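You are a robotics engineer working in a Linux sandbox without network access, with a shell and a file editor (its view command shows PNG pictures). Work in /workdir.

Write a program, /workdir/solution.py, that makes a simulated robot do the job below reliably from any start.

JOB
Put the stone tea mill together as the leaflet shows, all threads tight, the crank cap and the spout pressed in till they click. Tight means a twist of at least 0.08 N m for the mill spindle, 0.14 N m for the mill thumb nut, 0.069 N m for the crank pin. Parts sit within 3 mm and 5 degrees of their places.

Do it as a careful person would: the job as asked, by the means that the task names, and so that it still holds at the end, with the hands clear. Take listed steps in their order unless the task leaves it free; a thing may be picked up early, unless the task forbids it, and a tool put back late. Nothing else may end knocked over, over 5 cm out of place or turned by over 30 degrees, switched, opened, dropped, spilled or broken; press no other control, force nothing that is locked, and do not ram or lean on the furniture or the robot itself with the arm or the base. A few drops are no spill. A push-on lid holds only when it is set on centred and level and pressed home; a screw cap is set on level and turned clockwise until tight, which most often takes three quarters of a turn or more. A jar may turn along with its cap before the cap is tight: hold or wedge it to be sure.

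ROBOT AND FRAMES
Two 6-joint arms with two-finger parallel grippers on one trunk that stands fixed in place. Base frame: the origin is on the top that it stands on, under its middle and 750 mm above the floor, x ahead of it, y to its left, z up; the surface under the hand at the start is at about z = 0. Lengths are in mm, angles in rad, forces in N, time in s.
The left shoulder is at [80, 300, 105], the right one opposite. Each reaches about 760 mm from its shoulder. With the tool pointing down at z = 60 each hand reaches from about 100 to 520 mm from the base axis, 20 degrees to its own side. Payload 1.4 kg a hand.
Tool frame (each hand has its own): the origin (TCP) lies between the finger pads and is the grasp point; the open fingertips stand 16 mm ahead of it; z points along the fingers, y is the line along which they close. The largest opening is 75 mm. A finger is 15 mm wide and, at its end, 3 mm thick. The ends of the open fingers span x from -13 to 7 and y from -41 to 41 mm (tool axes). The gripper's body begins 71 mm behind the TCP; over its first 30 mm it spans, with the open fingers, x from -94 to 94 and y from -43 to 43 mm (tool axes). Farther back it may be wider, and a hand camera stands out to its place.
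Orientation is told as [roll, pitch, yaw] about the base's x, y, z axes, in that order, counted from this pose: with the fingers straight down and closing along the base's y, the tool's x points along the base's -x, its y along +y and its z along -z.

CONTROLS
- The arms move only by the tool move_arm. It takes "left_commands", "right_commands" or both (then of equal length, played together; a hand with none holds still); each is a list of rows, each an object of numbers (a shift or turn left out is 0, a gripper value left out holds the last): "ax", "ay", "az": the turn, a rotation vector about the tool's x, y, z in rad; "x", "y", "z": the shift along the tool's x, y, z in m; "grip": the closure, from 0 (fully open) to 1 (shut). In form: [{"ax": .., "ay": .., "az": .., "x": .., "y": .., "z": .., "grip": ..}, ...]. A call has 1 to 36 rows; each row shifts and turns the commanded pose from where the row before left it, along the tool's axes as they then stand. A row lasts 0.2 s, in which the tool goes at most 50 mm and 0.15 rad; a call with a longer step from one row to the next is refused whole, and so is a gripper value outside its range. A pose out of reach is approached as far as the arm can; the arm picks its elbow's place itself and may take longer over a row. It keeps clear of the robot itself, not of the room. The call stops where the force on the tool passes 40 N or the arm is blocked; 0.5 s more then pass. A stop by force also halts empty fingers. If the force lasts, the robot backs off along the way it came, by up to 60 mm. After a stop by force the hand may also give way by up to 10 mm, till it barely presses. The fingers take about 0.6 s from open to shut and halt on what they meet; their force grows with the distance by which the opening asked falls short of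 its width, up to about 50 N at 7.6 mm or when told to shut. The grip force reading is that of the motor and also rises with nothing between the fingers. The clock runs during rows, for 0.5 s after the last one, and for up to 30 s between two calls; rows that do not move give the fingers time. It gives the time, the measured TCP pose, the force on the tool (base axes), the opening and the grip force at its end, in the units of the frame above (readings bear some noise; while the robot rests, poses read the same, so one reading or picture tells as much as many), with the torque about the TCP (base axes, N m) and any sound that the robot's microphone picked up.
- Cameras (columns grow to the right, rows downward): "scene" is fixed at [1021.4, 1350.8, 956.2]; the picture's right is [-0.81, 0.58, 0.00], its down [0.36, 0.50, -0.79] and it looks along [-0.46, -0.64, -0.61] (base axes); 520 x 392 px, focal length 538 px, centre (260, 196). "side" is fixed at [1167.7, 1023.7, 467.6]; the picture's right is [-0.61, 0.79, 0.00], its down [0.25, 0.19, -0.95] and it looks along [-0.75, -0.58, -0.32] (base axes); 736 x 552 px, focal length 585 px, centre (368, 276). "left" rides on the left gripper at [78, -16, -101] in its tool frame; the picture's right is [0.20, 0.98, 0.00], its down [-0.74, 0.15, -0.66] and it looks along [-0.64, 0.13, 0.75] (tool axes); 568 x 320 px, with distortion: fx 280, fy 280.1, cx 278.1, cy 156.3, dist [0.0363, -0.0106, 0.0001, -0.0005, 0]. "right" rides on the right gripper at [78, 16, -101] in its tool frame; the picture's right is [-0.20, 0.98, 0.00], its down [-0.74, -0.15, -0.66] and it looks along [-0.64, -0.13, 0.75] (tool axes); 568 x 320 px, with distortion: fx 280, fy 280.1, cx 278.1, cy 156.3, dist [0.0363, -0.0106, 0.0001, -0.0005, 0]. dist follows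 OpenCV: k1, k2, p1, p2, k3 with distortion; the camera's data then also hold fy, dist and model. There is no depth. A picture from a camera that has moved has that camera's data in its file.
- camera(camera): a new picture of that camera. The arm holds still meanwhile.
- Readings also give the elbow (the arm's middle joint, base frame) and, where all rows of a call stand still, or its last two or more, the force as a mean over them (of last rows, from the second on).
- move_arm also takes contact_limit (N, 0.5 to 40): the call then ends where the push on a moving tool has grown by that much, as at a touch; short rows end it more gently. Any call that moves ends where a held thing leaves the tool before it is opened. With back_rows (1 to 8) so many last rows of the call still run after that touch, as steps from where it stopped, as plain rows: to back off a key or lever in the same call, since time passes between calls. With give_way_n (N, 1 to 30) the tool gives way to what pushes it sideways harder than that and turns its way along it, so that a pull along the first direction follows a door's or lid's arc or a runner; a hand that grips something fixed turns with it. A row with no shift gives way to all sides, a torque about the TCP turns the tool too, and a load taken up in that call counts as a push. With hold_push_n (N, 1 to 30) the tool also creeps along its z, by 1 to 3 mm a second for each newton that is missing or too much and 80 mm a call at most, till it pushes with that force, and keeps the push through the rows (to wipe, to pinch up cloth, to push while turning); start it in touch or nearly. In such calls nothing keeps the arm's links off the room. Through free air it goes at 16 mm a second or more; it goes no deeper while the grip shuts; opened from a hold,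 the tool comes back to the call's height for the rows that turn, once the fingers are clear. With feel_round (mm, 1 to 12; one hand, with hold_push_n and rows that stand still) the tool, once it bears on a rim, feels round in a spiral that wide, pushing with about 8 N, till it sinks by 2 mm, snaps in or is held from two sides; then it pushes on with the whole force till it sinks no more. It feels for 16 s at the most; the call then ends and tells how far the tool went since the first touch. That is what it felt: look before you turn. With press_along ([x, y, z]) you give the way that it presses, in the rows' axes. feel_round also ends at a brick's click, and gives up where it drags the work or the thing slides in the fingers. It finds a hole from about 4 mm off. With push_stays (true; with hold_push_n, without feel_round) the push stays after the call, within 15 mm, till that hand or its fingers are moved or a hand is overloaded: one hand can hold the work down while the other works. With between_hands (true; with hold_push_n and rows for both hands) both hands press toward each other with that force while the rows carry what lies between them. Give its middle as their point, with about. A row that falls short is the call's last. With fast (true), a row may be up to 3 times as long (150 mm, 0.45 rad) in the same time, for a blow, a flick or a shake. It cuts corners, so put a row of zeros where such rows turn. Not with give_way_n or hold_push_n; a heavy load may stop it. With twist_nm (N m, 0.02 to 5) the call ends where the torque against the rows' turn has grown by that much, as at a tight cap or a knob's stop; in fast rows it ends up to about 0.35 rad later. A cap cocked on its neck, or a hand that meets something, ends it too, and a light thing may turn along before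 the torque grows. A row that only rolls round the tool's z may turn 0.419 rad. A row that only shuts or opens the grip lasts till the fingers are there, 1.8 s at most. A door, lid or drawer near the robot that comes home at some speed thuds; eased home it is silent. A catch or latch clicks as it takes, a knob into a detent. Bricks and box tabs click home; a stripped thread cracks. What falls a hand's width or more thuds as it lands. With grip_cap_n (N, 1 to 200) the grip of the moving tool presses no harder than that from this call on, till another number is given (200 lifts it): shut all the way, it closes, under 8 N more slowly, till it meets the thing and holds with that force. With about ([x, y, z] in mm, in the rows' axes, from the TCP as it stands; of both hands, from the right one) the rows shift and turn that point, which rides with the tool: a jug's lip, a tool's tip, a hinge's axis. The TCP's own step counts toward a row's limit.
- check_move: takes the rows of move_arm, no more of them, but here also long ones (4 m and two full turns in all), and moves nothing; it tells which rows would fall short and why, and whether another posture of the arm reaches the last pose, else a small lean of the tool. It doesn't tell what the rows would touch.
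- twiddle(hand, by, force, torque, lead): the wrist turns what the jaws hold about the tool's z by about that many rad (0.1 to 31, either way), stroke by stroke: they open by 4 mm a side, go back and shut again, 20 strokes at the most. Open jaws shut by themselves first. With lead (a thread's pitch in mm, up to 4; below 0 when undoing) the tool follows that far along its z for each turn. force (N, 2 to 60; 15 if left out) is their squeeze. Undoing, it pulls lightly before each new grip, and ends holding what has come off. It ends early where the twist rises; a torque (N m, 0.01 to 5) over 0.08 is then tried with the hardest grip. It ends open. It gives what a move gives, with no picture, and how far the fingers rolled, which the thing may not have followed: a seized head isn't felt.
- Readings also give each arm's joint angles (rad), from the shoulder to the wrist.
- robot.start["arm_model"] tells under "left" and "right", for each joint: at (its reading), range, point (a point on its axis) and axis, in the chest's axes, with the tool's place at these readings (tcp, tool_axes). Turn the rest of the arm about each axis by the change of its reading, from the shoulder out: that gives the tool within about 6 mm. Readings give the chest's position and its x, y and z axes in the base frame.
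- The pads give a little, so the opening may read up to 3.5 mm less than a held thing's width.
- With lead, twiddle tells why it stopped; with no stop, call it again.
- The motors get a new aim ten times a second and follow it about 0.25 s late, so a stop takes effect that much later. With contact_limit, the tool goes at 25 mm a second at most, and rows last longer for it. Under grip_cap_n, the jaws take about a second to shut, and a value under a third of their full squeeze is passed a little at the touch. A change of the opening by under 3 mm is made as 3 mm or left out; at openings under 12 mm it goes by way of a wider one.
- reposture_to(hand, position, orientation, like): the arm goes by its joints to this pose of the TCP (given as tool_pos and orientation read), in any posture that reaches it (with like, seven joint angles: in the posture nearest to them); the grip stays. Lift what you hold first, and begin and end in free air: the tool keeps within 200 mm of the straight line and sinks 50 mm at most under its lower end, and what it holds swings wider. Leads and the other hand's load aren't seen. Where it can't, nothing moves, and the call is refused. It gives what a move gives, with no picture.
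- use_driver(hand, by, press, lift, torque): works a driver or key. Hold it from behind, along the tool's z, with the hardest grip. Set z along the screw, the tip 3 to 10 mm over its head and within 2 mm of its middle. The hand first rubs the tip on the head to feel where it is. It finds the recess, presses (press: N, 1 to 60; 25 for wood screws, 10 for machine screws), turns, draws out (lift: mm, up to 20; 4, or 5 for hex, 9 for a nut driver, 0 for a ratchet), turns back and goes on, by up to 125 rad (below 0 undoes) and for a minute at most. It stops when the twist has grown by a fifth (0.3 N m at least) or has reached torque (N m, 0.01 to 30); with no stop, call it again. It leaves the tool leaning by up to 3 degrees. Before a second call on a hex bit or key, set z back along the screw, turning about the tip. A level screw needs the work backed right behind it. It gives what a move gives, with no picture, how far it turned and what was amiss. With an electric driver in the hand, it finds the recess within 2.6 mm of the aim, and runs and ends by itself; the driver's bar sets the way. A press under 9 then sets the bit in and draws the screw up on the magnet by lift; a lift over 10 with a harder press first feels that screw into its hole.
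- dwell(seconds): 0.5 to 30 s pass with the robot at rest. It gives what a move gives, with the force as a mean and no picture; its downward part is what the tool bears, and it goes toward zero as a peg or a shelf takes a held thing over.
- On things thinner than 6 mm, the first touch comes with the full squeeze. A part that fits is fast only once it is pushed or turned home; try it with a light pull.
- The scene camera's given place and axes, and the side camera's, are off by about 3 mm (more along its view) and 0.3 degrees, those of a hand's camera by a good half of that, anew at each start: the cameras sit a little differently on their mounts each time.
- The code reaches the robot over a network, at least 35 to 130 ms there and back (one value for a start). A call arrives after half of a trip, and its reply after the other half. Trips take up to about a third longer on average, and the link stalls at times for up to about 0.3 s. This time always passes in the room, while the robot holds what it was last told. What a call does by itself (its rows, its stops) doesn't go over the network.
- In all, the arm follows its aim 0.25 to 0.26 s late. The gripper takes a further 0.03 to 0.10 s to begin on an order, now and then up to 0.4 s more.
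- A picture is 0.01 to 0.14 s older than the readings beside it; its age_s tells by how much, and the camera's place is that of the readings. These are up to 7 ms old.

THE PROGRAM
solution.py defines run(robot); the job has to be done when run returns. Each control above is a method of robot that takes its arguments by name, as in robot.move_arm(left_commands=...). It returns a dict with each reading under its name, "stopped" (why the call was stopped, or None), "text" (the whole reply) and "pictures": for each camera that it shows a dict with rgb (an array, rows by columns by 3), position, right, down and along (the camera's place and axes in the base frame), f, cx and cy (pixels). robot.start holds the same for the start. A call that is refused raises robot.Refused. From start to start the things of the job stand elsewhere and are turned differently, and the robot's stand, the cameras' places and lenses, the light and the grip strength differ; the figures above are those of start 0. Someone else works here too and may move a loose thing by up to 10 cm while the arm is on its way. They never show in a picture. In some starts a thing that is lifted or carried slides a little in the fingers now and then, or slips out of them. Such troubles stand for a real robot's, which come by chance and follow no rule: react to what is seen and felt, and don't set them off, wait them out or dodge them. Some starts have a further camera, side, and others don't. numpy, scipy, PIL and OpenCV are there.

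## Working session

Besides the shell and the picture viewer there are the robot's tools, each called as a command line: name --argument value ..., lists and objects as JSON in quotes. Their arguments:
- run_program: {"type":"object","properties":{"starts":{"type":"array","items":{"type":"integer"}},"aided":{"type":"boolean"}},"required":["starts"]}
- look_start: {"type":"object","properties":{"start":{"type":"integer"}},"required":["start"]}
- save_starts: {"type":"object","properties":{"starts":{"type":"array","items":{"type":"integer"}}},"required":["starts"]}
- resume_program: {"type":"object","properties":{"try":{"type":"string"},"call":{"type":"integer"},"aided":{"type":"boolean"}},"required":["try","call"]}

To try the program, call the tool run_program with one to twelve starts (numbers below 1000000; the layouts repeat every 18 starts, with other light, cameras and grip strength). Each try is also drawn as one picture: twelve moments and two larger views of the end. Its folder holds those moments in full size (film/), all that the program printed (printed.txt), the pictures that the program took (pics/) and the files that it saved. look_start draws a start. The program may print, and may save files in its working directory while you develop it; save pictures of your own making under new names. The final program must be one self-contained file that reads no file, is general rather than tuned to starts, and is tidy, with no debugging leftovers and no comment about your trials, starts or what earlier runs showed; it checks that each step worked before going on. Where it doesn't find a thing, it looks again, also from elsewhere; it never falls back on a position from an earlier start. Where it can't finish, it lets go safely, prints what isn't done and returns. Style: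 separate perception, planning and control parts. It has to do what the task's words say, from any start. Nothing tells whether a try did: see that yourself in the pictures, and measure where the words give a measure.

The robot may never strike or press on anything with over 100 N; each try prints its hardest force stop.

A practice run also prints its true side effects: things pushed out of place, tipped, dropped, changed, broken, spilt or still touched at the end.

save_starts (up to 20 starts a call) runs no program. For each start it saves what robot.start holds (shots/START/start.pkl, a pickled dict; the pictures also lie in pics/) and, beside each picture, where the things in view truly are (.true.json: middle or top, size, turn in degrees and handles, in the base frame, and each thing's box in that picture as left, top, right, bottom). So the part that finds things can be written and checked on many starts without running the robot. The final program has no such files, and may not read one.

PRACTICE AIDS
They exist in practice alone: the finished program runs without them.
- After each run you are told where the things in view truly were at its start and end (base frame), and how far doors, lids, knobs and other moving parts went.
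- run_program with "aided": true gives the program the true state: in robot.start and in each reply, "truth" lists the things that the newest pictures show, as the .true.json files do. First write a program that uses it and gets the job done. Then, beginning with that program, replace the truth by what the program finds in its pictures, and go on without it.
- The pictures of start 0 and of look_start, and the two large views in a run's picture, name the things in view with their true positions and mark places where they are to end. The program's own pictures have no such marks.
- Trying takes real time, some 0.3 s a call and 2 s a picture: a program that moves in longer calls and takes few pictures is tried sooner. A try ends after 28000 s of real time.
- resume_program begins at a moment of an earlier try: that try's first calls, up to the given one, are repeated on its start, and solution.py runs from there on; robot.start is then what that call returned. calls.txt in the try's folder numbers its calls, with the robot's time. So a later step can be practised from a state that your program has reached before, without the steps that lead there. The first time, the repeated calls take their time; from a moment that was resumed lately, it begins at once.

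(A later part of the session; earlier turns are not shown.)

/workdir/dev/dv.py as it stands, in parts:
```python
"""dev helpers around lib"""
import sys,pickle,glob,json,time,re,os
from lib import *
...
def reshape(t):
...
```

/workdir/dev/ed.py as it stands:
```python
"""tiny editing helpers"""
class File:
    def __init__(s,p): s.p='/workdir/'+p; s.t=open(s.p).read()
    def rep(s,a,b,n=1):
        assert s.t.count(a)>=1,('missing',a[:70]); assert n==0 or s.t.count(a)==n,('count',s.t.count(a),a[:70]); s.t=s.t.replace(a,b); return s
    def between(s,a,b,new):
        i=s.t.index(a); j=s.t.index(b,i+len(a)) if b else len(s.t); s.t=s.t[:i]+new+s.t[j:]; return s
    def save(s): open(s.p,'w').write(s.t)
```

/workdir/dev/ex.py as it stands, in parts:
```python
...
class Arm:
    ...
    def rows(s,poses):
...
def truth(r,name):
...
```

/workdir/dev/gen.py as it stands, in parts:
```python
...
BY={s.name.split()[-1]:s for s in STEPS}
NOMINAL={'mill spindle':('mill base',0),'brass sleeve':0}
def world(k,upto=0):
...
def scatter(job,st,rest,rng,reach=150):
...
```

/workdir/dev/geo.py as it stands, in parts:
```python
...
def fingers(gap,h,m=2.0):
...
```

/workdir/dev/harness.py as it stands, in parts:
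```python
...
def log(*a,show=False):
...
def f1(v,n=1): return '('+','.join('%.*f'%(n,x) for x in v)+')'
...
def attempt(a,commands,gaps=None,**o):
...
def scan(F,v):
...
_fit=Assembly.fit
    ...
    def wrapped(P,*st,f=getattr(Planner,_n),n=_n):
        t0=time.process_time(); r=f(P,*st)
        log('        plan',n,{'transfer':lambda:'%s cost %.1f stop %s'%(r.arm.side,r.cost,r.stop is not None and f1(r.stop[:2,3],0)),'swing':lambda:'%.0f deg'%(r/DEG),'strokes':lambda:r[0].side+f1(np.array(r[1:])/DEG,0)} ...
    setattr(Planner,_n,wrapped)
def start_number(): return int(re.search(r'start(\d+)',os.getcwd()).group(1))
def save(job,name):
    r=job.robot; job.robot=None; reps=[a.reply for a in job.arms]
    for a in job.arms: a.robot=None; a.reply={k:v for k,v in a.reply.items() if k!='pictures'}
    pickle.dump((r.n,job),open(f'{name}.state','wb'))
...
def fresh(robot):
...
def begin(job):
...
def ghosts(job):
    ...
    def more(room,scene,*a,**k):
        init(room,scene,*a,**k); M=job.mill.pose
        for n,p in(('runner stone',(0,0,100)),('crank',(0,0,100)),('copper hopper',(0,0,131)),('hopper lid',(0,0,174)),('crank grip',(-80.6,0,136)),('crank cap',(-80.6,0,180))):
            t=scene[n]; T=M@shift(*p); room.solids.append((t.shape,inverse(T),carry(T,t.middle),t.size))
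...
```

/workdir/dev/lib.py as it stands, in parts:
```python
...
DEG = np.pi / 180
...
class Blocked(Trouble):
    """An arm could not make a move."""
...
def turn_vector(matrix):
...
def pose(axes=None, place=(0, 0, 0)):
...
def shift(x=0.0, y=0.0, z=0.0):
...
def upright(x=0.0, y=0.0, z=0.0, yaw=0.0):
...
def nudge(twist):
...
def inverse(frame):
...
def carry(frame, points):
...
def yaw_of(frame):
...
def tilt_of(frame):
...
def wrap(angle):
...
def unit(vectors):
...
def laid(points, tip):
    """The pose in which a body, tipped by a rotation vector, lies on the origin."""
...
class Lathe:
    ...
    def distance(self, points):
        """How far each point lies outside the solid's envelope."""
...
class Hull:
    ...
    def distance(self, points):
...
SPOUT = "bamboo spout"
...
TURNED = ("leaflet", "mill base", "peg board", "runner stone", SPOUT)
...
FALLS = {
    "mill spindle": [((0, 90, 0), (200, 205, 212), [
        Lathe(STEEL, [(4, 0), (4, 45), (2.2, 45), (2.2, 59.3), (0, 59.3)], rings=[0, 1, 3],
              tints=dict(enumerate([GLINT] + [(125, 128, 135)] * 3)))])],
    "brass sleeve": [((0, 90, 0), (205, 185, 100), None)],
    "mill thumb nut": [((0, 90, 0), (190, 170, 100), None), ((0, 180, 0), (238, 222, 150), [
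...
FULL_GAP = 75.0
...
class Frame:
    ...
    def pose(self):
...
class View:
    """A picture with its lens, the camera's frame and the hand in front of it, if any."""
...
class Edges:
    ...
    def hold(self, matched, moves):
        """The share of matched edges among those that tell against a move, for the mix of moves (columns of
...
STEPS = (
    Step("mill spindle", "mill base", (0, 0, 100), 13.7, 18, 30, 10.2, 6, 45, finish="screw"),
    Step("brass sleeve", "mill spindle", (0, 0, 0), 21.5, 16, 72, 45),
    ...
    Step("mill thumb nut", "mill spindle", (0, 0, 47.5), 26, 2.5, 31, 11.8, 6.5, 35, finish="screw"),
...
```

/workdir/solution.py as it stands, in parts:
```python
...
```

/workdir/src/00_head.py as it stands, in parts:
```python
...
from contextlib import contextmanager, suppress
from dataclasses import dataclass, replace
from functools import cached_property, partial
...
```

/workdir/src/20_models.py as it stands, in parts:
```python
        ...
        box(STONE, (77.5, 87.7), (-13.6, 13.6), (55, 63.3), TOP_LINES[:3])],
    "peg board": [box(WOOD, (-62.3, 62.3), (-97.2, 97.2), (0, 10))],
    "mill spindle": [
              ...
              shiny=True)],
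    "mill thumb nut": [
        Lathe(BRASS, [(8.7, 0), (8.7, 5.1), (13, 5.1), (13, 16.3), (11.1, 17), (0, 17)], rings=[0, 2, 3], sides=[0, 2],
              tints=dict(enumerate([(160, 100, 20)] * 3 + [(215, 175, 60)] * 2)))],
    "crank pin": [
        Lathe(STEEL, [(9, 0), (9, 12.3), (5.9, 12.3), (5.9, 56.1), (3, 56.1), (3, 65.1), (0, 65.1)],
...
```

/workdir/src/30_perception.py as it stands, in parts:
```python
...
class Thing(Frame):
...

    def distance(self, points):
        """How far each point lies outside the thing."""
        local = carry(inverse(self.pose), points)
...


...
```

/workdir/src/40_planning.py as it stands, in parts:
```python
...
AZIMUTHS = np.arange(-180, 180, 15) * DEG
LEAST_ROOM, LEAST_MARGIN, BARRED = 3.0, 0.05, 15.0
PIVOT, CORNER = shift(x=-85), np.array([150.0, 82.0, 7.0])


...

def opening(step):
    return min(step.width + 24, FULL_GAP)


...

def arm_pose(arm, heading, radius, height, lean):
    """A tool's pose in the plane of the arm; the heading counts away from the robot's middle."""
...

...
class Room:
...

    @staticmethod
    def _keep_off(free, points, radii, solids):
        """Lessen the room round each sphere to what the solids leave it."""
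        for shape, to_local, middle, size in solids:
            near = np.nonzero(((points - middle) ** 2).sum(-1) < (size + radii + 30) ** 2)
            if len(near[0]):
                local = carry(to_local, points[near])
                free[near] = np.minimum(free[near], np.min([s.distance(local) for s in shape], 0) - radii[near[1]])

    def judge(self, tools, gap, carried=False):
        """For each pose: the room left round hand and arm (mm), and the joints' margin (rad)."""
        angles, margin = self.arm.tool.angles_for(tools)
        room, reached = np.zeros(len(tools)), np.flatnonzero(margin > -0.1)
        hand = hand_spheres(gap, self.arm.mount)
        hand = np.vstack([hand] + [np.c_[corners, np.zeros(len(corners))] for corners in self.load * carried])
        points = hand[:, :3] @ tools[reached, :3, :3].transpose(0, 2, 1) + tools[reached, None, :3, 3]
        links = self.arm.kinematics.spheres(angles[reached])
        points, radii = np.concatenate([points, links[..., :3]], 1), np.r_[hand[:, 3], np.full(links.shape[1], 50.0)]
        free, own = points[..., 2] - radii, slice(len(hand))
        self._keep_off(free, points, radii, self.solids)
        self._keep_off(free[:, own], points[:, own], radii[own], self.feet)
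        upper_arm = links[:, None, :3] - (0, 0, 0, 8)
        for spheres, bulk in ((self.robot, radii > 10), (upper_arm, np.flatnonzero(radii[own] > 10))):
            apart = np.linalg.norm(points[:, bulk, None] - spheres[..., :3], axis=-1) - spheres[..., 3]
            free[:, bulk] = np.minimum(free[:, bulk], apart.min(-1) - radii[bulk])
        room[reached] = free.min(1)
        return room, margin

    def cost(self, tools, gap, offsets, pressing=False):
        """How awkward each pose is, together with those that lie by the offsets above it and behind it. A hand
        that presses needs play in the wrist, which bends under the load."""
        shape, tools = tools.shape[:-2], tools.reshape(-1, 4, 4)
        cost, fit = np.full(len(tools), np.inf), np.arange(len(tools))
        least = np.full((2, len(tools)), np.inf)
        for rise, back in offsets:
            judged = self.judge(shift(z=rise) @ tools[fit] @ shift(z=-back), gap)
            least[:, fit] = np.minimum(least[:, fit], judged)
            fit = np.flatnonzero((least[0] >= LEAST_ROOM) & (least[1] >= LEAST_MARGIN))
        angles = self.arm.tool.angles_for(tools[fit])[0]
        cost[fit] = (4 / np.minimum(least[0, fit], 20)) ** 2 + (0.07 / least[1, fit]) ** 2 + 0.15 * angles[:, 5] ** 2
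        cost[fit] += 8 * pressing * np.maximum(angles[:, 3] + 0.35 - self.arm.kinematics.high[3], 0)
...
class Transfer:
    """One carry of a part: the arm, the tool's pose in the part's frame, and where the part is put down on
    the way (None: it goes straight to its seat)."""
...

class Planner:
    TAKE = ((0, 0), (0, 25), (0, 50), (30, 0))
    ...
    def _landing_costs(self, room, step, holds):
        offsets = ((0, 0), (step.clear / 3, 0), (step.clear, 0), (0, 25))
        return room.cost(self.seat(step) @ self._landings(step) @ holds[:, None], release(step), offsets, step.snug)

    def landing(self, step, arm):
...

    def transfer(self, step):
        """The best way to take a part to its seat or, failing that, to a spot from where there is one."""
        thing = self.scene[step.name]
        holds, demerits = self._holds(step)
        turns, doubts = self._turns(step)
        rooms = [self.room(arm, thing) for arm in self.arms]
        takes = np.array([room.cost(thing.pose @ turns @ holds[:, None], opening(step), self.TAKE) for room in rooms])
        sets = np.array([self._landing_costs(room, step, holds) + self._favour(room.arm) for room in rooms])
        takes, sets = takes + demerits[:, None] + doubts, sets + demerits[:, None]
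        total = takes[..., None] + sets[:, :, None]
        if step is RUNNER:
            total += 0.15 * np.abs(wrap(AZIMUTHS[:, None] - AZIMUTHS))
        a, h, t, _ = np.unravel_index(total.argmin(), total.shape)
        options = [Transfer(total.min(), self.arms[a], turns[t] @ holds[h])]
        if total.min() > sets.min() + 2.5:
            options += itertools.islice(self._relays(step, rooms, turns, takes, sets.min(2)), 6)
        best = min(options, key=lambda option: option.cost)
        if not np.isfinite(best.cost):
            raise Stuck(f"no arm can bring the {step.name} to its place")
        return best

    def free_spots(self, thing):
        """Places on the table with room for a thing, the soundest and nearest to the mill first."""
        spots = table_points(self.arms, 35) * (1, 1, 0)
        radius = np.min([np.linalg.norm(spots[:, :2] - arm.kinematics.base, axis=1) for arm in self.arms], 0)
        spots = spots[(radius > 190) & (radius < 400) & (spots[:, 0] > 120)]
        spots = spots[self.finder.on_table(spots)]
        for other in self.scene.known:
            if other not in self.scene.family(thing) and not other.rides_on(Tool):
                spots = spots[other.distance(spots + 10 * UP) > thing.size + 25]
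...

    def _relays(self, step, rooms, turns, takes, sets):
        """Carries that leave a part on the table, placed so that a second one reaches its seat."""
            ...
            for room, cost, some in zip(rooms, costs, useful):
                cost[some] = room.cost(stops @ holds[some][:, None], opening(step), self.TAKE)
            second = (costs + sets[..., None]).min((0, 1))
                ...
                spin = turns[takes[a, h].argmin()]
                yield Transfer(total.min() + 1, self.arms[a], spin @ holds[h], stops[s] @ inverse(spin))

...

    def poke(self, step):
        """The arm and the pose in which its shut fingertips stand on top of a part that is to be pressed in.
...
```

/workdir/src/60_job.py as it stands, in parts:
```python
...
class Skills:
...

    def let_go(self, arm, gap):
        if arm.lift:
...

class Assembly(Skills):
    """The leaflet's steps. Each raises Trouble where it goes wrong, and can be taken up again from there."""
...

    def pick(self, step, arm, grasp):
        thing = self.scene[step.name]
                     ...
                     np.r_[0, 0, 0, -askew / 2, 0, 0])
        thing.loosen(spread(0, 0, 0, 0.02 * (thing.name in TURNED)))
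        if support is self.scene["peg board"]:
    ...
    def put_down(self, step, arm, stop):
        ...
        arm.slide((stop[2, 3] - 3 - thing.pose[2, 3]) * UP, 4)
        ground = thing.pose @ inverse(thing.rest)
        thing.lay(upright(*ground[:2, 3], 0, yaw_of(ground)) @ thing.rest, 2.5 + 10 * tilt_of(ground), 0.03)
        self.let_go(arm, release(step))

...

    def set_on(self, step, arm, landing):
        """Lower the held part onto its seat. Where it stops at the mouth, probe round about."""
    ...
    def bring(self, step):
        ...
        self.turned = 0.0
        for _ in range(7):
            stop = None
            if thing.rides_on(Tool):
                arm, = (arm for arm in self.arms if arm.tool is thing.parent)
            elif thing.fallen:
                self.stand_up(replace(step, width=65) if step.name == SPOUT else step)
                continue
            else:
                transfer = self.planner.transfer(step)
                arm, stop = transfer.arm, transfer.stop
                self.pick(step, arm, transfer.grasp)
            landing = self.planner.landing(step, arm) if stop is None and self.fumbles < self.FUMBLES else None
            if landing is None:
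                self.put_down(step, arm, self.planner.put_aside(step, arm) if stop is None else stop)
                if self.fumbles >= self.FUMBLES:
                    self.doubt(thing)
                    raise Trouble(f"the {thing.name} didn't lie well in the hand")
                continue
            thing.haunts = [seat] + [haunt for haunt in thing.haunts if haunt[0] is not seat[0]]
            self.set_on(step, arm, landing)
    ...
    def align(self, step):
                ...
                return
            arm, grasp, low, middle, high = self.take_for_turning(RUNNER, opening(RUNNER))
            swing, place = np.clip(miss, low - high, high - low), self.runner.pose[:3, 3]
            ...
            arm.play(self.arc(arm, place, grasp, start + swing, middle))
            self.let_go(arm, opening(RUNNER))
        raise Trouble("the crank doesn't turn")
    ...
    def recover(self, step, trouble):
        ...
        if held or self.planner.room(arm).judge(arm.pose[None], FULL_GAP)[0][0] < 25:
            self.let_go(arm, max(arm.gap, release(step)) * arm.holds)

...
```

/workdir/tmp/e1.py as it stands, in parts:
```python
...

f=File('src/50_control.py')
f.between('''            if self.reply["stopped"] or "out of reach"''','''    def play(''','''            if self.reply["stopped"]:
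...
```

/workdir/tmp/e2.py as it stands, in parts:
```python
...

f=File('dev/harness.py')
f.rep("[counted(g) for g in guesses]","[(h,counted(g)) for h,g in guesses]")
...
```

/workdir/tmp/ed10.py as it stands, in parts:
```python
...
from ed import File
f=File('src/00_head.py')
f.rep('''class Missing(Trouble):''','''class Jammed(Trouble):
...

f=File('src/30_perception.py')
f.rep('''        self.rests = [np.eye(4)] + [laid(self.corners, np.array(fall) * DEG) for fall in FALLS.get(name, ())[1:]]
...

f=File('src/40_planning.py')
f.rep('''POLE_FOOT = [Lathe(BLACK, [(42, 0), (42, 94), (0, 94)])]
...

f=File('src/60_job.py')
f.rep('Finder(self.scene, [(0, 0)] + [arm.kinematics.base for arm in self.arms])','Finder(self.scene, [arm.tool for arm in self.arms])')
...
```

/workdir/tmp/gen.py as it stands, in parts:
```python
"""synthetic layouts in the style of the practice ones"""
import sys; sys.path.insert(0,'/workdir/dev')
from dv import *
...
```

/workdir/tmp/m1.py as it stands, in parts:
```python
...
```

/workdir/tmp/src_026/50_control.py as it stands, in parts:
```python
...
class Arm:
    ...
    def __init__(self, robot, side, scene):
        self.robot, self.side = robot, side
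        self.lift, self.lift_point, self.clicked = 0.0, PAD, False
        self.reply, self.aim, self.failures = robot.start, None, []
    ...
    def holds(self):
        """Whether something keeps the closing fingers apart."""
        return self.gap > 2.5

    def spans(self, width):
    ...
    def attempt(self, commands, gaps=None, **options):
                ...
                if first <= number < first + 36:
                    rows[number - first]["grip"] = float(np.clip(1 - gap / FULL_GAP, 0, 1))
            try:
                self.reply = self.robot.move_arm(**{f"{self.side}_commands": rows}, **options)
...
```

```bash
cd /workdir; cat > tmp/u7.py <<'E'
import sys; sys.path.insert(0,'/workdir/dev')
from gen import *
import lib
rng=np.random.default_rng(0)
W={}
def fam(th,st,yaws,leans,sides,alongs,extra):
    rest=th.rest; tip=turn_vector(rest[:3,:3]); out=[]
    for al in alongs:
        x,y,z=carry(rest,(0,0,al) if st.name!=SPOUT else (al,0,9))
        for yaw in yaws:
            g=[upright(x,y,0,np.arctan2(*tip[:2])+yaw*DEG+f)@shift(z=max(z,11)+(st.width+extra)/2*abs(np.sin(s*DEG)))@nudge([0,0,0,s*DEG,0,0])@shift(z=-max(z,11))@hold(max(z-10,1),l*DEG) for f in(0,np.pi) for l in leans for s in sides]
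            out+=g
    return inverse(rest)@np.array(out)
for n in sys.argv[1].split(','):
    st=BY[n]; st=replace(st,width=65) if n=='spout' else st; tally=Counter(); N=0; fails=[]
    for k in list(range(18))*2:
        job=world(k,STEPS.index(BY[n])); th=job.scene[st.name]; fr=scatter(job,st,th.rests[1],rng); N+=1
        rooms=[job.planner.room(a,th) for a in job.arms]; L=range(-35,51,10); mid=st.tip+12 if n!='spout' else 0
        H=th.corners[:,2].max(); AL=[mid] if n in('nut','cap') else [H*.25,H*.5,H*.75] if n!='spout' else [0]
        def ok(g,gap,off=job.planner.TAKE): return any(np.isfinite(r.cost(th.pose@g,gap,off)).any() for r in rooms)
        narrow=min(st.width+12,75); r={}
        r['base']=ok(fam(th,st,[0],L,[0],[mid],24),opening(st))
        r['narrow']=r['base'] or ok(fam(th,st,[0],L,[0],[mid],12),narrow)
        r['+along']=r['narrow'] or ok(fam(th,st,[0],L,[0],AL,12),narrow)
        r['+yaw']=r['+along'] or ok(fam(th,st,[-20,20],L,[0],AL,12),narrow)
        r['+side']=r['+yaw'] or ok(fam(th,st,[-20,0,20],L,[-20,-10,10,20],AL,12),narrow)
        w2=H if n!='spout' else 18
        r['+end']=r['+side'] or ok(fam(th,replace(st,width=w2),[90],L,[-20,-10,0,10,20],[H/2] if n!='spout' else [-20,0,20],12),min(w2+12,75))
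        for a in r: tally[a]+=r[a]
        if not r['+end']: fails.append('%d:(%.0f,%.0f,%.0f|m%.0f near %s)'%(k,*fr[:3,3],np.linalg.norm((fr-job.mill.pose)[:2,3]),min(((round(o.distance(carry(fr,th.corners)+(0,0,3)).min()),o.name.split()[-1]) for o in job.scene.found if o is not th))))
    print(n,N,dict(tally),fails,flush=True)
E
export OMP_NUM_THREADS=1; (python3 tmp/u7.py nut,cap,pin > tmp/o1.txt 2>&1 &  python3 tmp/u7.py spout,grip,spindle > tmp/o2.txt 2>&1; wait); cat tmp/o1.txt tmp/o2.txt
```

```text
nut 36 {'base': 20, 'narrow': 22, '+along': 22, '+yaw': 22, '+side': 30, '+end': 33} ["3:(350,273,23|m196 near (2, 'grip'))", "6:(286,445,13|m110 near (2, 'base'))", "4:(370,547,13|m93 near (0, 'base'))"]
cap 36 {'base': 24, 'narrow': 24, '+along': 24, '+yaw': 27, '+side': 30, '+end': 34} ["3:(371,416,10|m101 near (3, 'base'))", "6:(326,447,10|m108 near (6, 'base'))"]
pin 36 {'base': 19, 'narrow': 21, '+along': 27, '+yaw': 32, '+side': 32, '+end': 35} ["16:(320,36,10|m100 near (4, 'base'))"]
spout 36 {'base': 23, 'narrow': 23, '+along': 23, '+yaw': 27, '+side': 35, '+end': 36} []
grip 36 {'base': 31, 'narrow': 31, '+along': 33, '+yaw': 35, '+side': 36, '+end': 36} []
spindle 36 {'base': 25, 'narrow': 27, '+along': 32, '+yaw': 34, '+side': 36, '+end': 36} []
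```

```bash
cd /workdir; cat > tmp/ed11.py <<'E'
import sys; sys.path.insert(0,'/workdir/dev')
from ed import File
f=File('src/40_planning.py')
f.between('def opening(step):','def arm_pose(','''def opening(width, play=WIDE):
    return min(width + play, FULL_GAP)


''')
f.rep('LEAST_ROOM, LEAST_MARGIN, BARRED = 3.0, 0.05, 15.0\n','LEAST_ROOM, LEAST_MARGIN, BARRED = 3.0, 0.05, 15.0\nWIDE, NARROW = 24.0, 14.0  # by how much the open fingers stand wider than a part\n')
f.between('''    """One carry of a part: the arm''','class Planner:','''    """One carry of a part: the arm, the tool's pose in the part's frame, the part's width across the fingers,
    their opening, and where the part is put down on the way (None: it goes straight to its seat)."""

    cost: float
    arm: "Arm"
    grasp: np.ndarray
    width: float
    gap: float
    stop: np.ndarray = None


''')
f.rep('''        return room.cost(self.seat(step) @ self._landings(step) @ holds[:, None], release(step), offsets, step.snug)
''','''        return room.cost(self.seat(step) @ self._landings(step) @ holds[:, None], opening(step.width, NARROW), offsets,
                         step.snug)
''')
f.between('    def transfer(self, step):','    def free_spots(','''    def transfer(self, step):
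        """The best next carry of a part. The fingers open less wide where they have no room otherwise."""
        options = []
        for play in (WIDE, NARROW):
            options += (self._rightings if self.scene[step.name].fallen else self._deliveries)(step, play)
            if any(option.cost < 8 for option in options):
                break
        if not any(np.isfinite(option.cost) for option in options):
            raise Stuck(f"no arm can bring the {step.name} to its place")
        return min(options, key=lambda option: option.cost)

    def _deliveries(self, step, play):
        """Carries that take a standing part to its seat or, failing that, to a spot from where there is one."""
        thing, gap = self.scene[step.name], opening(step.width, play)
        holds, demerits = self._holds(step)
        turns, doubts = self._turns(step)
        rooms = [self.room(arm, thing) for arm in self.arms]
        takes = np.array([room.cost(thing.pose @ turns @ holds[:, None], gap, self.TAKE) for room in rooms])
        sets = np.array([self._landing_costs(room, step, holds) + self._favour(room.arm) for room in rooms])
        takes, sets = takes + demerits[:, None] + doubts, sets + demerits[:, None]
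        total = takes[..., None] + sets[:, :, None]
        if step is RUNNER:
            total += 0.15 * np.abs(wrap(AZIMUTHS[:, None] - AZIMUTHS))
        a, h, t, _ = np.unravel_index(total.argmin(), total.shape)
        yield Transfer(total.min(), self.arms[a], turns[t] @ holds[h], step.width, gap)
        if total.min() > sets.min() + 2.5:
            yield from itertools.islice(self._relays(step, gap, rooms, turns, takes, sets.min(2)), 6)

''')
f.rep('def _relays(self, step, rooms, turns, takes, sets):','def _relays(self, step, gap, rooms, turns, takes, sets):')
f.rep('room.cost(stops @ holds[some][:, None], opening(step), self.TAKE)','room.cost(stops @ holds[some][:, None], gap, self.TAKE)')
f.rep('self.arms[a], spin @ holds[h], stops[s] @ inverse(spin))','self.arms[a], spin @ holds[h], step.width, gap, stops[s] @ inverse(spin))')
f.between('''    @staticmethod
    def _stands(thing):''','    def poke(self, step):','''    @staticmethod
    def _stands(thing):
        """The poses over the origin in which a fallen part may be let go, to end a quarter turn nearer to standing,
        and their demerits. A squat part drops the last bit."""
        tip, drops = turn_vector(thing.rest[:3, :3]), (0, 5, 10) if thing.name == SPOUT else (0, 2, 5)
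        if thing.rest[2, 2] < -0.5:
            ends = [(way * (90 + short) * DEG, short / 20) for short in (0, 10, 20) for way in (1, -1)]
        else:
            steady = np.arctan2(np.abs(thing.corners[thing.corners[:, 2] < 1, 1]).max(), thing.middle[2])
            ends = [(share * steady, 6 * share ** 2) for share in (0, 0.25, 0.5)]
        return (np.array([shift(z=drop) @ laid(thing.corners, end * unit(tip)) for end, _ in ends for drop in drops]),
                np.array([demerit + drop / thing.size * 2 for _, demerit in ends for drop in drops]))

    @staticmethod
    def _grips(thing, gap, points, yaws, sides):
        """The tool's poses in a fallen part's frame, and their demerits: round each of some points of it, with
        the fingers closing at each yaw, and tipped to each side as far as both still reach down to the point."""
        grasps, demerits = [], []
        for point, yaw, side, lean in itertools.product(carry(thing.rest, points), yaws, sides, range(-35, 51, 10)):
            tip = max(point[2] - 10, 1 + gap / 2 * abs(np.sin(side)))
            if tip < max(point[2] - 3, 1.5):
                grasps.append(upright(*point, yaw) @ nudge([0, 0, 0, side, 0, 0]) @ shift(z=-point[2])
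                              @ hold(tip, lean * DEG))
                demerits.append(8 * abs(side) + 3 * abs(np.sin(2 * yaw)) * thing.turns(thing.rest))
        return inverse(thing.rest) @ np.array(grasps), np.array(demerits)

    def _fetching_grips(self, step, play):
        """All the ways to take hold of a fallen part, by its width across the fingers."""
        thing, sides = self.scene[step.name], np.arange(-20, 21, 10) * DEG
        length, breadth, _ = np.ptp(carry(thing.rest, thing.corners), axis=0)
        points = [(x, 0, 9) for x in (0, -15, 10)] if step.name == SPOUT else [
            (0, 0, z) for z in step.tip + np.array([5, 12, -4, 19]) if 6 < z <= 2 * thing.middle[2] - 1]
        ways = [(step.width, points[:1], AZIMUTHS, [0])]
        if thing.turns(thing.rest):
            yaws = np.array([-20, 0, 20, 160, 180, 200]) * DEG
            ways = [(breadth if step.name == SPOUT else step.width, points, yaws, sides),
                    (length, [thing.middle], [-np.pi / 2, np.pi / 2], sides)]
        for width, *way in ways:
            yield width, *self._grips(thing, opening(width, play), *way)

    def _rightings(self, step, play):
        """Carries in which the hand rolls a fallen part about the line along which the fingers close, and others
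        that only fetch it to where that can be done."""
        thing, spots = self.scene[step.name], self.free_spots(self.scene[step.name])[:24:4]
        width, point, yaw = (65, (0, 0, 4), np.pi / 2) if step.name == SPOUT else (step.width, (0, 0, step.tip + 12), 0)
        grasps = self._grips(thing, 0, [point], (yaw, yaw + np.pi), [0])[0]
        turns, (stands, demerits) = spins([0] if thing.turns(thing.rest) else AZIMUTHS), self._stands(thing)
        places = np.array([shift(*spot) @ spins(AZIMUTHS) for spot in spots]).reshape(-1, 1, 4, 4)
        stops, lays, onward = (places @ stands).reshape(-1, 4, 4), places @ thing.rest, np.inf
        costs = {arm: partial(self.room(arm, thing).cost, offsets=self.TAKE) for arm in self.arms if len(spots)}
        for arm, cost in costs.items():
            gap = opening(width, play)
            ups = np.array([(cost(places @ stands @ grasp, gap) + demerits).ravel() for grasp in grasps])
            onward = np.minimum(onward, (cost(lays @ grasps, gap) + ups.min(1)).min(1))
            for take, grasp, up in zip(cost(thing.pose @ turns @ grasps[:, None], gap), grasps, ups):
                spin = turns[take.argmin()]
                yield Transfer(take.min() + up.min(), arm, spin @ grasp, width, gap, stops[up.argmin()] @ inverse(spin))
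        for (width, grasps, demerits), arm in itertools.product(self._fetching_grips(step, play), costs):
            gap = opening(width, play)
            takes = costs[arm](thing.pose @ grasps, gap) + demerits + 3
            for k in np.argsort(takes)[:min(np.isfinite(takes).sum(), 10)]:
                total = takes[k] + costs[arm](lays[:, 0] @ grasps[k], gap) + onward
                yield Transfer(total.min(), arm, grasps[k], width, gap, lays[total.argmin(), 0])

    def put_aside(self, step, arm):
        """A pose on the table, or a little over it, to which the arm can bring the part that it holds."""
        thing, room = self.scene[step.name], self.room(arm)
        as_held = laid(thing.corners, turn_vector(thing.pose[:3, :3]))
        for rest, drop, spot in itertools.product([*thing.rests, as_held], (0, 5, 12), self.free_spots(thing)):
            stops = shift(*spot + drop * UP) @ spins(AZIMUTHS) @ rest
            costs = room.cost(stops @ inverse(thing.local), opening(arm.gap), self.TAKE)
            if costs.min() < BARRED:
                return stops[costs.argmin()]
        raise Stuck(f"there is no room to put the {thing.name} down")

''').save()

f=File('src/30_perception.py')
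f.rep('''    def distance(self, points):
        """How far each point lies outside the thing."""''','''    def settle(self):
        """Take it to have come to rest on the table, below where it is."""
        if self.name not in TURNED:
            self.loosen(np.zeros(6), twist=np.r_[[0] * 5, np.arctan2(*-self.pose[2, 1::-1])])
        ground = self.pose @ inverse(self.rest)
        self.lay(upright(*ground[:2, 3], 0, yaw_of(ground)) @ self.rest, 2.5 + 10 * tilt_of(ground), 0.03)

    def distance(self, points):
        """How far each point lies outside the thing."""''').save()

f=File('src/50_control.py')
f.rep('self.lift, self.lift_point, self.clicked = 0.0, PAD, False','self.lift, self.lift_point, self.clicked, self.shut = 0.0, PAD, False, False')
f.rep('''        return self.gap > 2.5
''','''        return self.shut and self.gap > 2.5
''')
f.rep('''                    rows[number - first]["grip"] = float(np.clip(1 - gap / FULL_GAP, 0, 1))
''','''                    rows[number - first]["grip"], self.shut = float(np.clip(1 - gap / FULL_GAP, 0, 1)), gap == 0
''').save()

f=File('src/60_job.py')
f.between('    def let_go(self, arm, gap):','class Assembly(','''    def let_go(self, arm):
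        if arm.lift:
            arm.play(arm.bearing(0.0))
        arm.tool.load = 0.0
        if arm.holds:
            arm.open(opening(arm.gap + 1, NARROW))
        arm.go(self.planner.room(arm).backed(arm.pose, 50), 15)


''')
f.between('    def pick(self, step, arm, grasp):','        thing.loosen(spread(0, 0, 0, 0.02 * (thing.name in TURNED)))','''    def pick(self, step, transfer):
        """Take a part and lift it. One that is taken askew turns its face toward the pads."""
        thing, arm, closing = self.scene[step.name], transfer.arm, transfer.grasp[:3, 1]
        self.reach_for(arm, thing, transfer.grasp, transfer.gap)
        if thing.anchor is None:
            thing.anchor = thing.pose[:3, 3]
        arm.close(step.force)
        if not arm.spans(transfer.width):
            self.doubt(thing)
            raise Trouble(f"the fingers missed the {thing.name}")
        face = closing * (np.abs(closing) > 0.7 if step.name == SPOUT or abs(closing[2]) > 0.7 else (1, 1, 0))
        support, askew, self.fumbles = thing.parent, np.cross(unit(face), closing) @ transfer.grasp[:3, :3], 0
        thing.hand_to(arm.tool, spread(0.4, 0.3, 0.01, 0))
        thing.loosen(np.r_[0, 1.5, 0, np.abs(askew) / 2 + (0.01, 0, 0.01)], shift(*PAD), np.r_[0, 0, 0, askew / 2])
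''')
f.between('''        ground = thing.pose @ inverse(thing.rest)''','    def set_on(','''        thing.settle()
        self.let_go(arm)

''')
f.rep('self.let_go(arm, release(step))','self.let_go(arm)',0).rep('self.let_go(arm, opening(RUNNER))','self.let_go(arm)').rep('opening(RUNNER)','opening(RUNNER.width)',0)
f.rep('self.let_go(arm, max(arm.gap, release(step)) * arm.holds)','self.let_go(arm)')
f.between('''        for _ in range(7):
            stop = None''','            thing.haunts = [seat]','''        for _ in range(7):
            stop, fallen = None, False
            if thing.rides_on(Tool):
                arm, = (arm for arm in self.arms if arm.tool is thing.parent)
            else:
                transfer = self.planner.transfer(step)
                arm, stop, fallen = transfer.arm, transfer.stop, thing.fallen
                self.pick(step, transfer)
            fit = stop is None and self.fumbles < self.FUMBLES and arm.spans(step.width)
            landing = self.planner.landing(step, arm) if fit else None
            if landing is None:
                self.put_down(step, arm, self.planner.put_aside(step, arm) if stop is None else stop)
                if self.fumbles >= self.FUMBLES:
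                    self.doubt(thing)
                    raise Trouble(f"the {thing.name} didn't lie well in the hand")
                if fallen:
                    self.look(arm, thing)
                continue
''').save()
f=File('src/00_head.py').rep('dataclass, replace','dataclass').save()
E
python3 tmp/ed11.py && ./build.sh && grep -n "release(\|opening(\|replace(\|holds\b" src/60_job.py src/50_control.py; sed -i 's/^import sys,pickle,glob,json,time,re,os/import sys,pickle,glob,json,time,re,os\nfrom dataclasses import replace/' dev/dv.py
cat > tmp/u5.py <<'E'
import sys; sys.path.insert(0,'/workdir/dev')
from gen import *
rng=np.random.default_rng(0)
for n in sys.argv[1].split(','):
    st=BY[n]; 
    for r in range(0,len(FALLS[st.name])+1):
        res=[];t0=time.time()
        for k in range(0,18,2):
            job=world(k+(r%2),STEPS.index(st)); th=job.scene[st.name]; fr=scatter(job,st,th.rests[r],rng)
            try:
                seq=''
                for i in range(6):
                    t=job.planner.transfer(st); seq+='%.0f'%t.cost
                    if t.stop is None: break
                    th.put(None,t.stop,np.zeros(6)); th.settle(); seq+='>'+'USTH'[[x is th.rest for x in th.rests].index(True)]
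                res.append(seq)
            except Trouble as e: res.append(seq+'X(%.0f,%.0f,%.0f|%.0f)'%(*fr[:3,3],np.linalg.norm((fr-job.mill.pose)[:2,3])))
        print(n,r,' '.join(res),'%.1fs'%((time.time()-t0)/9),flush=True)
E
export OMP_NUM_THREADS=1; (timeout 560 python3 tmp/u5.py nut,cap > tmp/o1.txt 2>&1 &  timeout 560 python3 tmp/u5.py spout,pin > tmp/o2.txt 2>&1; wait); cat tmp/o1.txt tmp/o2.txt
```

```text
src/60_job.py:65:            if held and (share < 0.25 or not arm.holds):
src/60_job.py:183:        if arm.holds:
src/60_job.py:184:            arm.open(opening(arm.gap + 1, NARROW))
src/60_job.py:411:            arm, grasp, low, middle, high = self.take_for_turning(RUNNER, opening(RUNNER.width))
src/60_job.py:418:            arm.open(opening(RUNNER.width))
src/60_job.py:535:            if arm.holds:
src/50_control.py:40:    def holds(self):
nut 0 3 1 1 1 1 1 1 1 1 0.2s
nut 1 6>S1>U1 5>S1>U1 2>U1 8>S1>U1 6>S1>U1 5>S1>U1 5>S1>U1 5>S1>U1 5>S1>U1 8.0s
nut 2 2>S3>U1 3>S4>U1 2>S3>U1 7>T2>S3>U1 2>S3>U1 2>S3>U1 2>S1>U1 3>S3>U1 2>S3>U1 10.8s
cap 0 X(275,357,0|103) 1 1 2 1 1 1 1 1 0.2s
cap 1 7>S2>U1 13>S2>U1 7>S2>U1 7>S2>U1 7>S2>U1 8>S2>U1 7>S2>U1 2>U1 2>U1 8.7s
cap 2 2>S3>U1 2>S2>U1 7>T2>S3>U1 2>S3>U1 3>S3>U1 2>S7>S2>U1 2>S2>U1 2>S3>U1 2>S3>U1 12.8s
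spout 0 X(422,503,0|151) 4>U2 X(523,501,0|248) X(482,652,0|202) 2 4>U2 3 X(454,468,0|165) 3 0.8s
spout 1 7>S2>U4>U1 3>UX(445,492,11|171) 3>UX(483,533,11|199) 8>S2>U5>U2 8>S2>UX(419,645,11|156) 3>U5>U2 3>U2 3>U2 7>S2>U4>U1 7.2s
spout 2 8>T3>UX(477,460,11|200) 2>U2 8>T2>UX(434,461,11|174) 8>T2>UX(419,637,11|141) 8>T2>U2 4>U2 9>T3>U2 3>UX(441,528,11|163) 9>T2>U2 8.8s
spout 3 1>S4>U4>U1 2>S3>UX(476,483,18|200) 7>H1>T3>UX(415,490,18|137) 6>H1>T3>U5>U2 7>H1>T4>UX(492,526,18|183) 7>H1>S3>U4>U2 X(120,-337,18|270) 6>H1>T3>U2 2>T4>U4>U1 17.1s
pin 0 1 0 0 0 0 0 0 0 0 0.3s
pin 1 6>S1>U0 6>S1>U0 7>S1>U0 7>S1>U0 1>U0 7>S1>U0 3>U0 6>S1>U0 2>U1 7.3s
```

```bash
cd /workdir; awk 'length>120{print FILENAME": "FNR}' src/*.py; python3 - <<'E'
import sys; sys.path.insert(0,'/workdir/dev')
from ed import File
f=File('dev/harness.py')
if 'r.stop is not None and f1' in f.t: f.rep("'%s cost %.1f stop %s'%(r.arm.side,r.cost,","'%s cost %.1f w%.0f/%.0f stop %s'%(r.arm.side,r.cost,r.width,r.gap,").save()
E
cat > dev/drops.py <<'E'
import sys; sys.path.insert(0,'/workdir/dev')
from harness import *
import harness
BY={s.name.split()[-1]:s for s in STEPS}
ORDER='nut nut cap cap spout grip pin sleeve spout spindle hopper lid'.split()
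AT={'mill spindle':(0,0,100),'brass sleeve':(0,0,100),'mill thumb nut':(0,0,147.5),'crank pin':(-80.6,0,126),'crank grip':(-80.6,0,138),'crank cap':(-80.6,0,183),'copper hopper':(0,0,131.6),'hopper lid':(0,0,175),SPOUT:(60,0,130)}
class Done(Exception): pass
def tr(job,name,tag='TRUTH'):
    t=job.robot.truth.get(name); th=job.scene[name]
    log(tag,name.split()[-1],'call',job.robot.n,t and (t['centre'],t.get('yaw')),'est',f1(carry(th.pose,th.middle),0),'tilt %.0f trust %d'%(tilt_of(th.pose)/DEG,th.trust),show=tag=='END')
def run(robot):
    job=fresh(robot); k=start_number(); rng=np.random.default_rng(k); job.PATIENCE=7; todo=[0]
    job.planner.seat=lambda st: upright(*carry(job.mill.pose,AT[st.name]),yaw_of(job.mill.pose)+(st.name==SPOUT)*G.get('yaw',0))
    def set_on(st,arm,landing):
        th=job.scene[st.name]; th.haunts=[h for h in th.haunts if h[0].name=='peg board']
        if not todo[0]:
            job.put_down(st,arm,job.planner.put_aside(st,arm)); raise Done()
        todo[0]-=1; goal=job.planner.seat(st)@shift(z=st.clear)@landing@inverse(th.local); arm.resync()
        for stops in job.planner.room(arm).route(arm.pose,goal,arm.gap):
            c=arm.joint_path(stops,26); row=int(min(rng.integers(1,8),len(c)-3)); row=max(row,0)
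            arm.attempt(c[:row+4],{row:min(arm.gap+10,75)}); arm.close(st.force); log('DROPPED',st.name,'row',row,'call',job.robot.n,show=True)
            raise Trouble('dropped')
        raise Blocked('no way')
    job.set_on=set_on
    bring=job.bring
    def bring2(st): tr(job,st.name); return bring(st)
    job.bring=bring2
    with suppress(Trouble): job.finder.scan(View(robot.start["pictures"]["scene"], job.overhead))
    begin(job)
    s=(k*5)%len(ORDER) if k%2 else 0; order=ORDER[s:]+ORDER[:s]
    for n,g in itertools.groupby(order):
        if job.robot.n>520: break
        st=replace(BY[n],prepare=''); G['step']=st; todo[0]=len(list(g)); log('=====',n)
        if n=='spout':
            G['yaw']=min((min(job.planner._landing_costs(job.planner.room(a),st,job.planner._holds(st)[0]).min() for a in job.arms),y) for y in np.arange(0,6.2,.785) if G.update(yaw=y) is None)[1]
        try: r=harness._fit(job,st); log('FAILED',n,r,show=True)
        except Done: pass
        tr(job,st.name,'END')
        job.leave()
E
sed -i 's/def save(job,name):/def save(job,name):\n    if "set_on" in vars(job): return/' dev/harness.py
export OMP_NUM_THREADS=1; (timeout 560 python3 tmp/m1.py 1 > tmp/o1.txt 2>&1 &  timeout 560 python3 tmp/m1.py 4 > tmp/o2.txt 2>&1; wait); tail -n 8 tmp/o1.txt tmp/o2.txt
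```

```text
src/40_planning.py: 353
==> tmp/o1.txt <==
The mill is put together.
([], np.float64(-0.1), 662) 115.99542737007141

==> tmp/o2.txt <==
The mill is put together.
([], np.float64(0.0), 805) 203.78860521316528
```

```bash
cd /workdir && ls && ls runs | tail -5 && wc -l src/*.py && awk 'length>120 {print FILENAME": "FNR}' src/*.py && cat build.sh && cat dev/drops.py && cat dev/full.py
```

```text
build.sh
dev
pics
runs
shots
solution.py
src
start0
tmp
026_start94
026_start95
028_start84
028_start88
028_start90
    58 src/00_head.py
   214 src/10_geometry.py
   160 src/20_models.py
    59 src/25_kinematics.py
   577 src/30_perception.py
   237 src/35_finding.py
   519 src/40_planning.py
   185 src/50_control.py
   600 src/60_job.py
  2609 total
src/40_planning.py: 353
#!/bin/bash
# joins src/ into lib.py (for experiments) ; with "final" also into solution.py
cd /workdir
python3 - "$@" <<'P'
import glob,sys
text='\n\n\n'.join(open(f).read().strip('\n') for f in sorted(glob.glob('src/*.py')))+'\n'
open('dev/lib.py','w').write(text)
if 'final' in sys.argv: open('solution.py','w').write(text)
P
import sys; sys.path.insert(0,'/workdir/dev')
from harness import *
import harness
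BY={s.name.split()[-1]:s for s in STEPS}
ORDER='nut nut cap cap spout grip pin sleeve spout spindle hopper lid'.split()
AT={'mill spindle':(0,0,100),'brass sleeve':(0,0,100),'mill thumb nut':(0,0,147.5),'crank pin':(-80.6,0,126),'crank grip':(-80.6,0,138),'crank cap':(-80.6,0,183),'copper hopper':(0,0,131.6),'hopper lid':(0,0,175),SPOUT:(60,0,130)}
class Done(Exception): pass
def tr(job,name,tag='TRUTH'):
    t=job.robot.truth.get(name); th=job.scene[name]
    log(tag,name.split()[-1],'call',job.robot.n,t and (t['centre'],t.get('yaw')),'est',f1(carry(th.pose,th.middle),0),'tilt %.0f trust %d'%(tilt_of(th.pose)/DEG,th.trust),show=tag=='END')
def run(robot):
    job=fresh(robot); k=start_number(); rng=np.random.default_rng(k); job.PATIENCE=7; todo=[0]
    job.planner.seat=lambda st: upright(*carry(job.mill.pose,AT[st.name]),yaw_of(job.mill.pose)+(st.name==SPOUT)*G.get('yaw',0))
    def set_on(st,arm,landing):
        th=job.scene[st.name]; th.haunts=[h for h in th.haunts if h[0].name=='peg board']
        if not todo[0]:
            job.put_down(st,arm,job.planner.put_aside(st,arm)); raise Done()
        todo[0]-=1; goal=job.planner.seat(st)@shift(z=st.clear)@landing@inverse(th.local); arm.resync()
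        for stops in job.planner.room(arm).route(arm.pose,goal,arm.gap):
            c=arm.joint_path(stops,26); row=int(min(rng.integers(1,8),len(c)-3)); row=max(row,0)
            arm.attempt(c[:row+4],{row:min(arm.gap+10,75)}); arm.close(st.force); log('DROPPED',st.name,'row',row,'call',job.robot.n,show=True)
            raise Trouble('dropped')
        raise Blocked('no way')
    job.set_on=set_on
    bring=job.bring
    def bring2(st): tr(job,st.name); return bring(st)
    job.bring=bring2
    with suppress(Trouble): job.finder.scan(View(robot.start["pictures"]["scene"], job.overhead))
    begin(job)
    s=(k*5)%len(ORDER) if k%2 else 0; order=ORDER[s:]+ORDER[:s]
    for n,g in itertools.groupby(order):
        if job.robot.n>520: break
        st=replace(BY[n],prepare=''); G['step']=st; todo[0]=len(list(g)); log('=====',n)
        if n=='spout':
            G['yaw']=min((min(job.planner._landing_costs(job.planner.room(a),st,job.planner._holds(st)[0]).min() for a in job.arms),y) for y in np.arange(0,6.2,.785) if G.update(yaw=y) is None)[1]
        try: r=harness._fit(job,st); log('FAILED',n,r,show=True)
        except Done: pass
        tr(job,st.name,'END')
        job.leave()
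import sys; sys.path.insert(0,'/workdir/dev')
from harness import *
def run(robot): fresh(robot).run()
```

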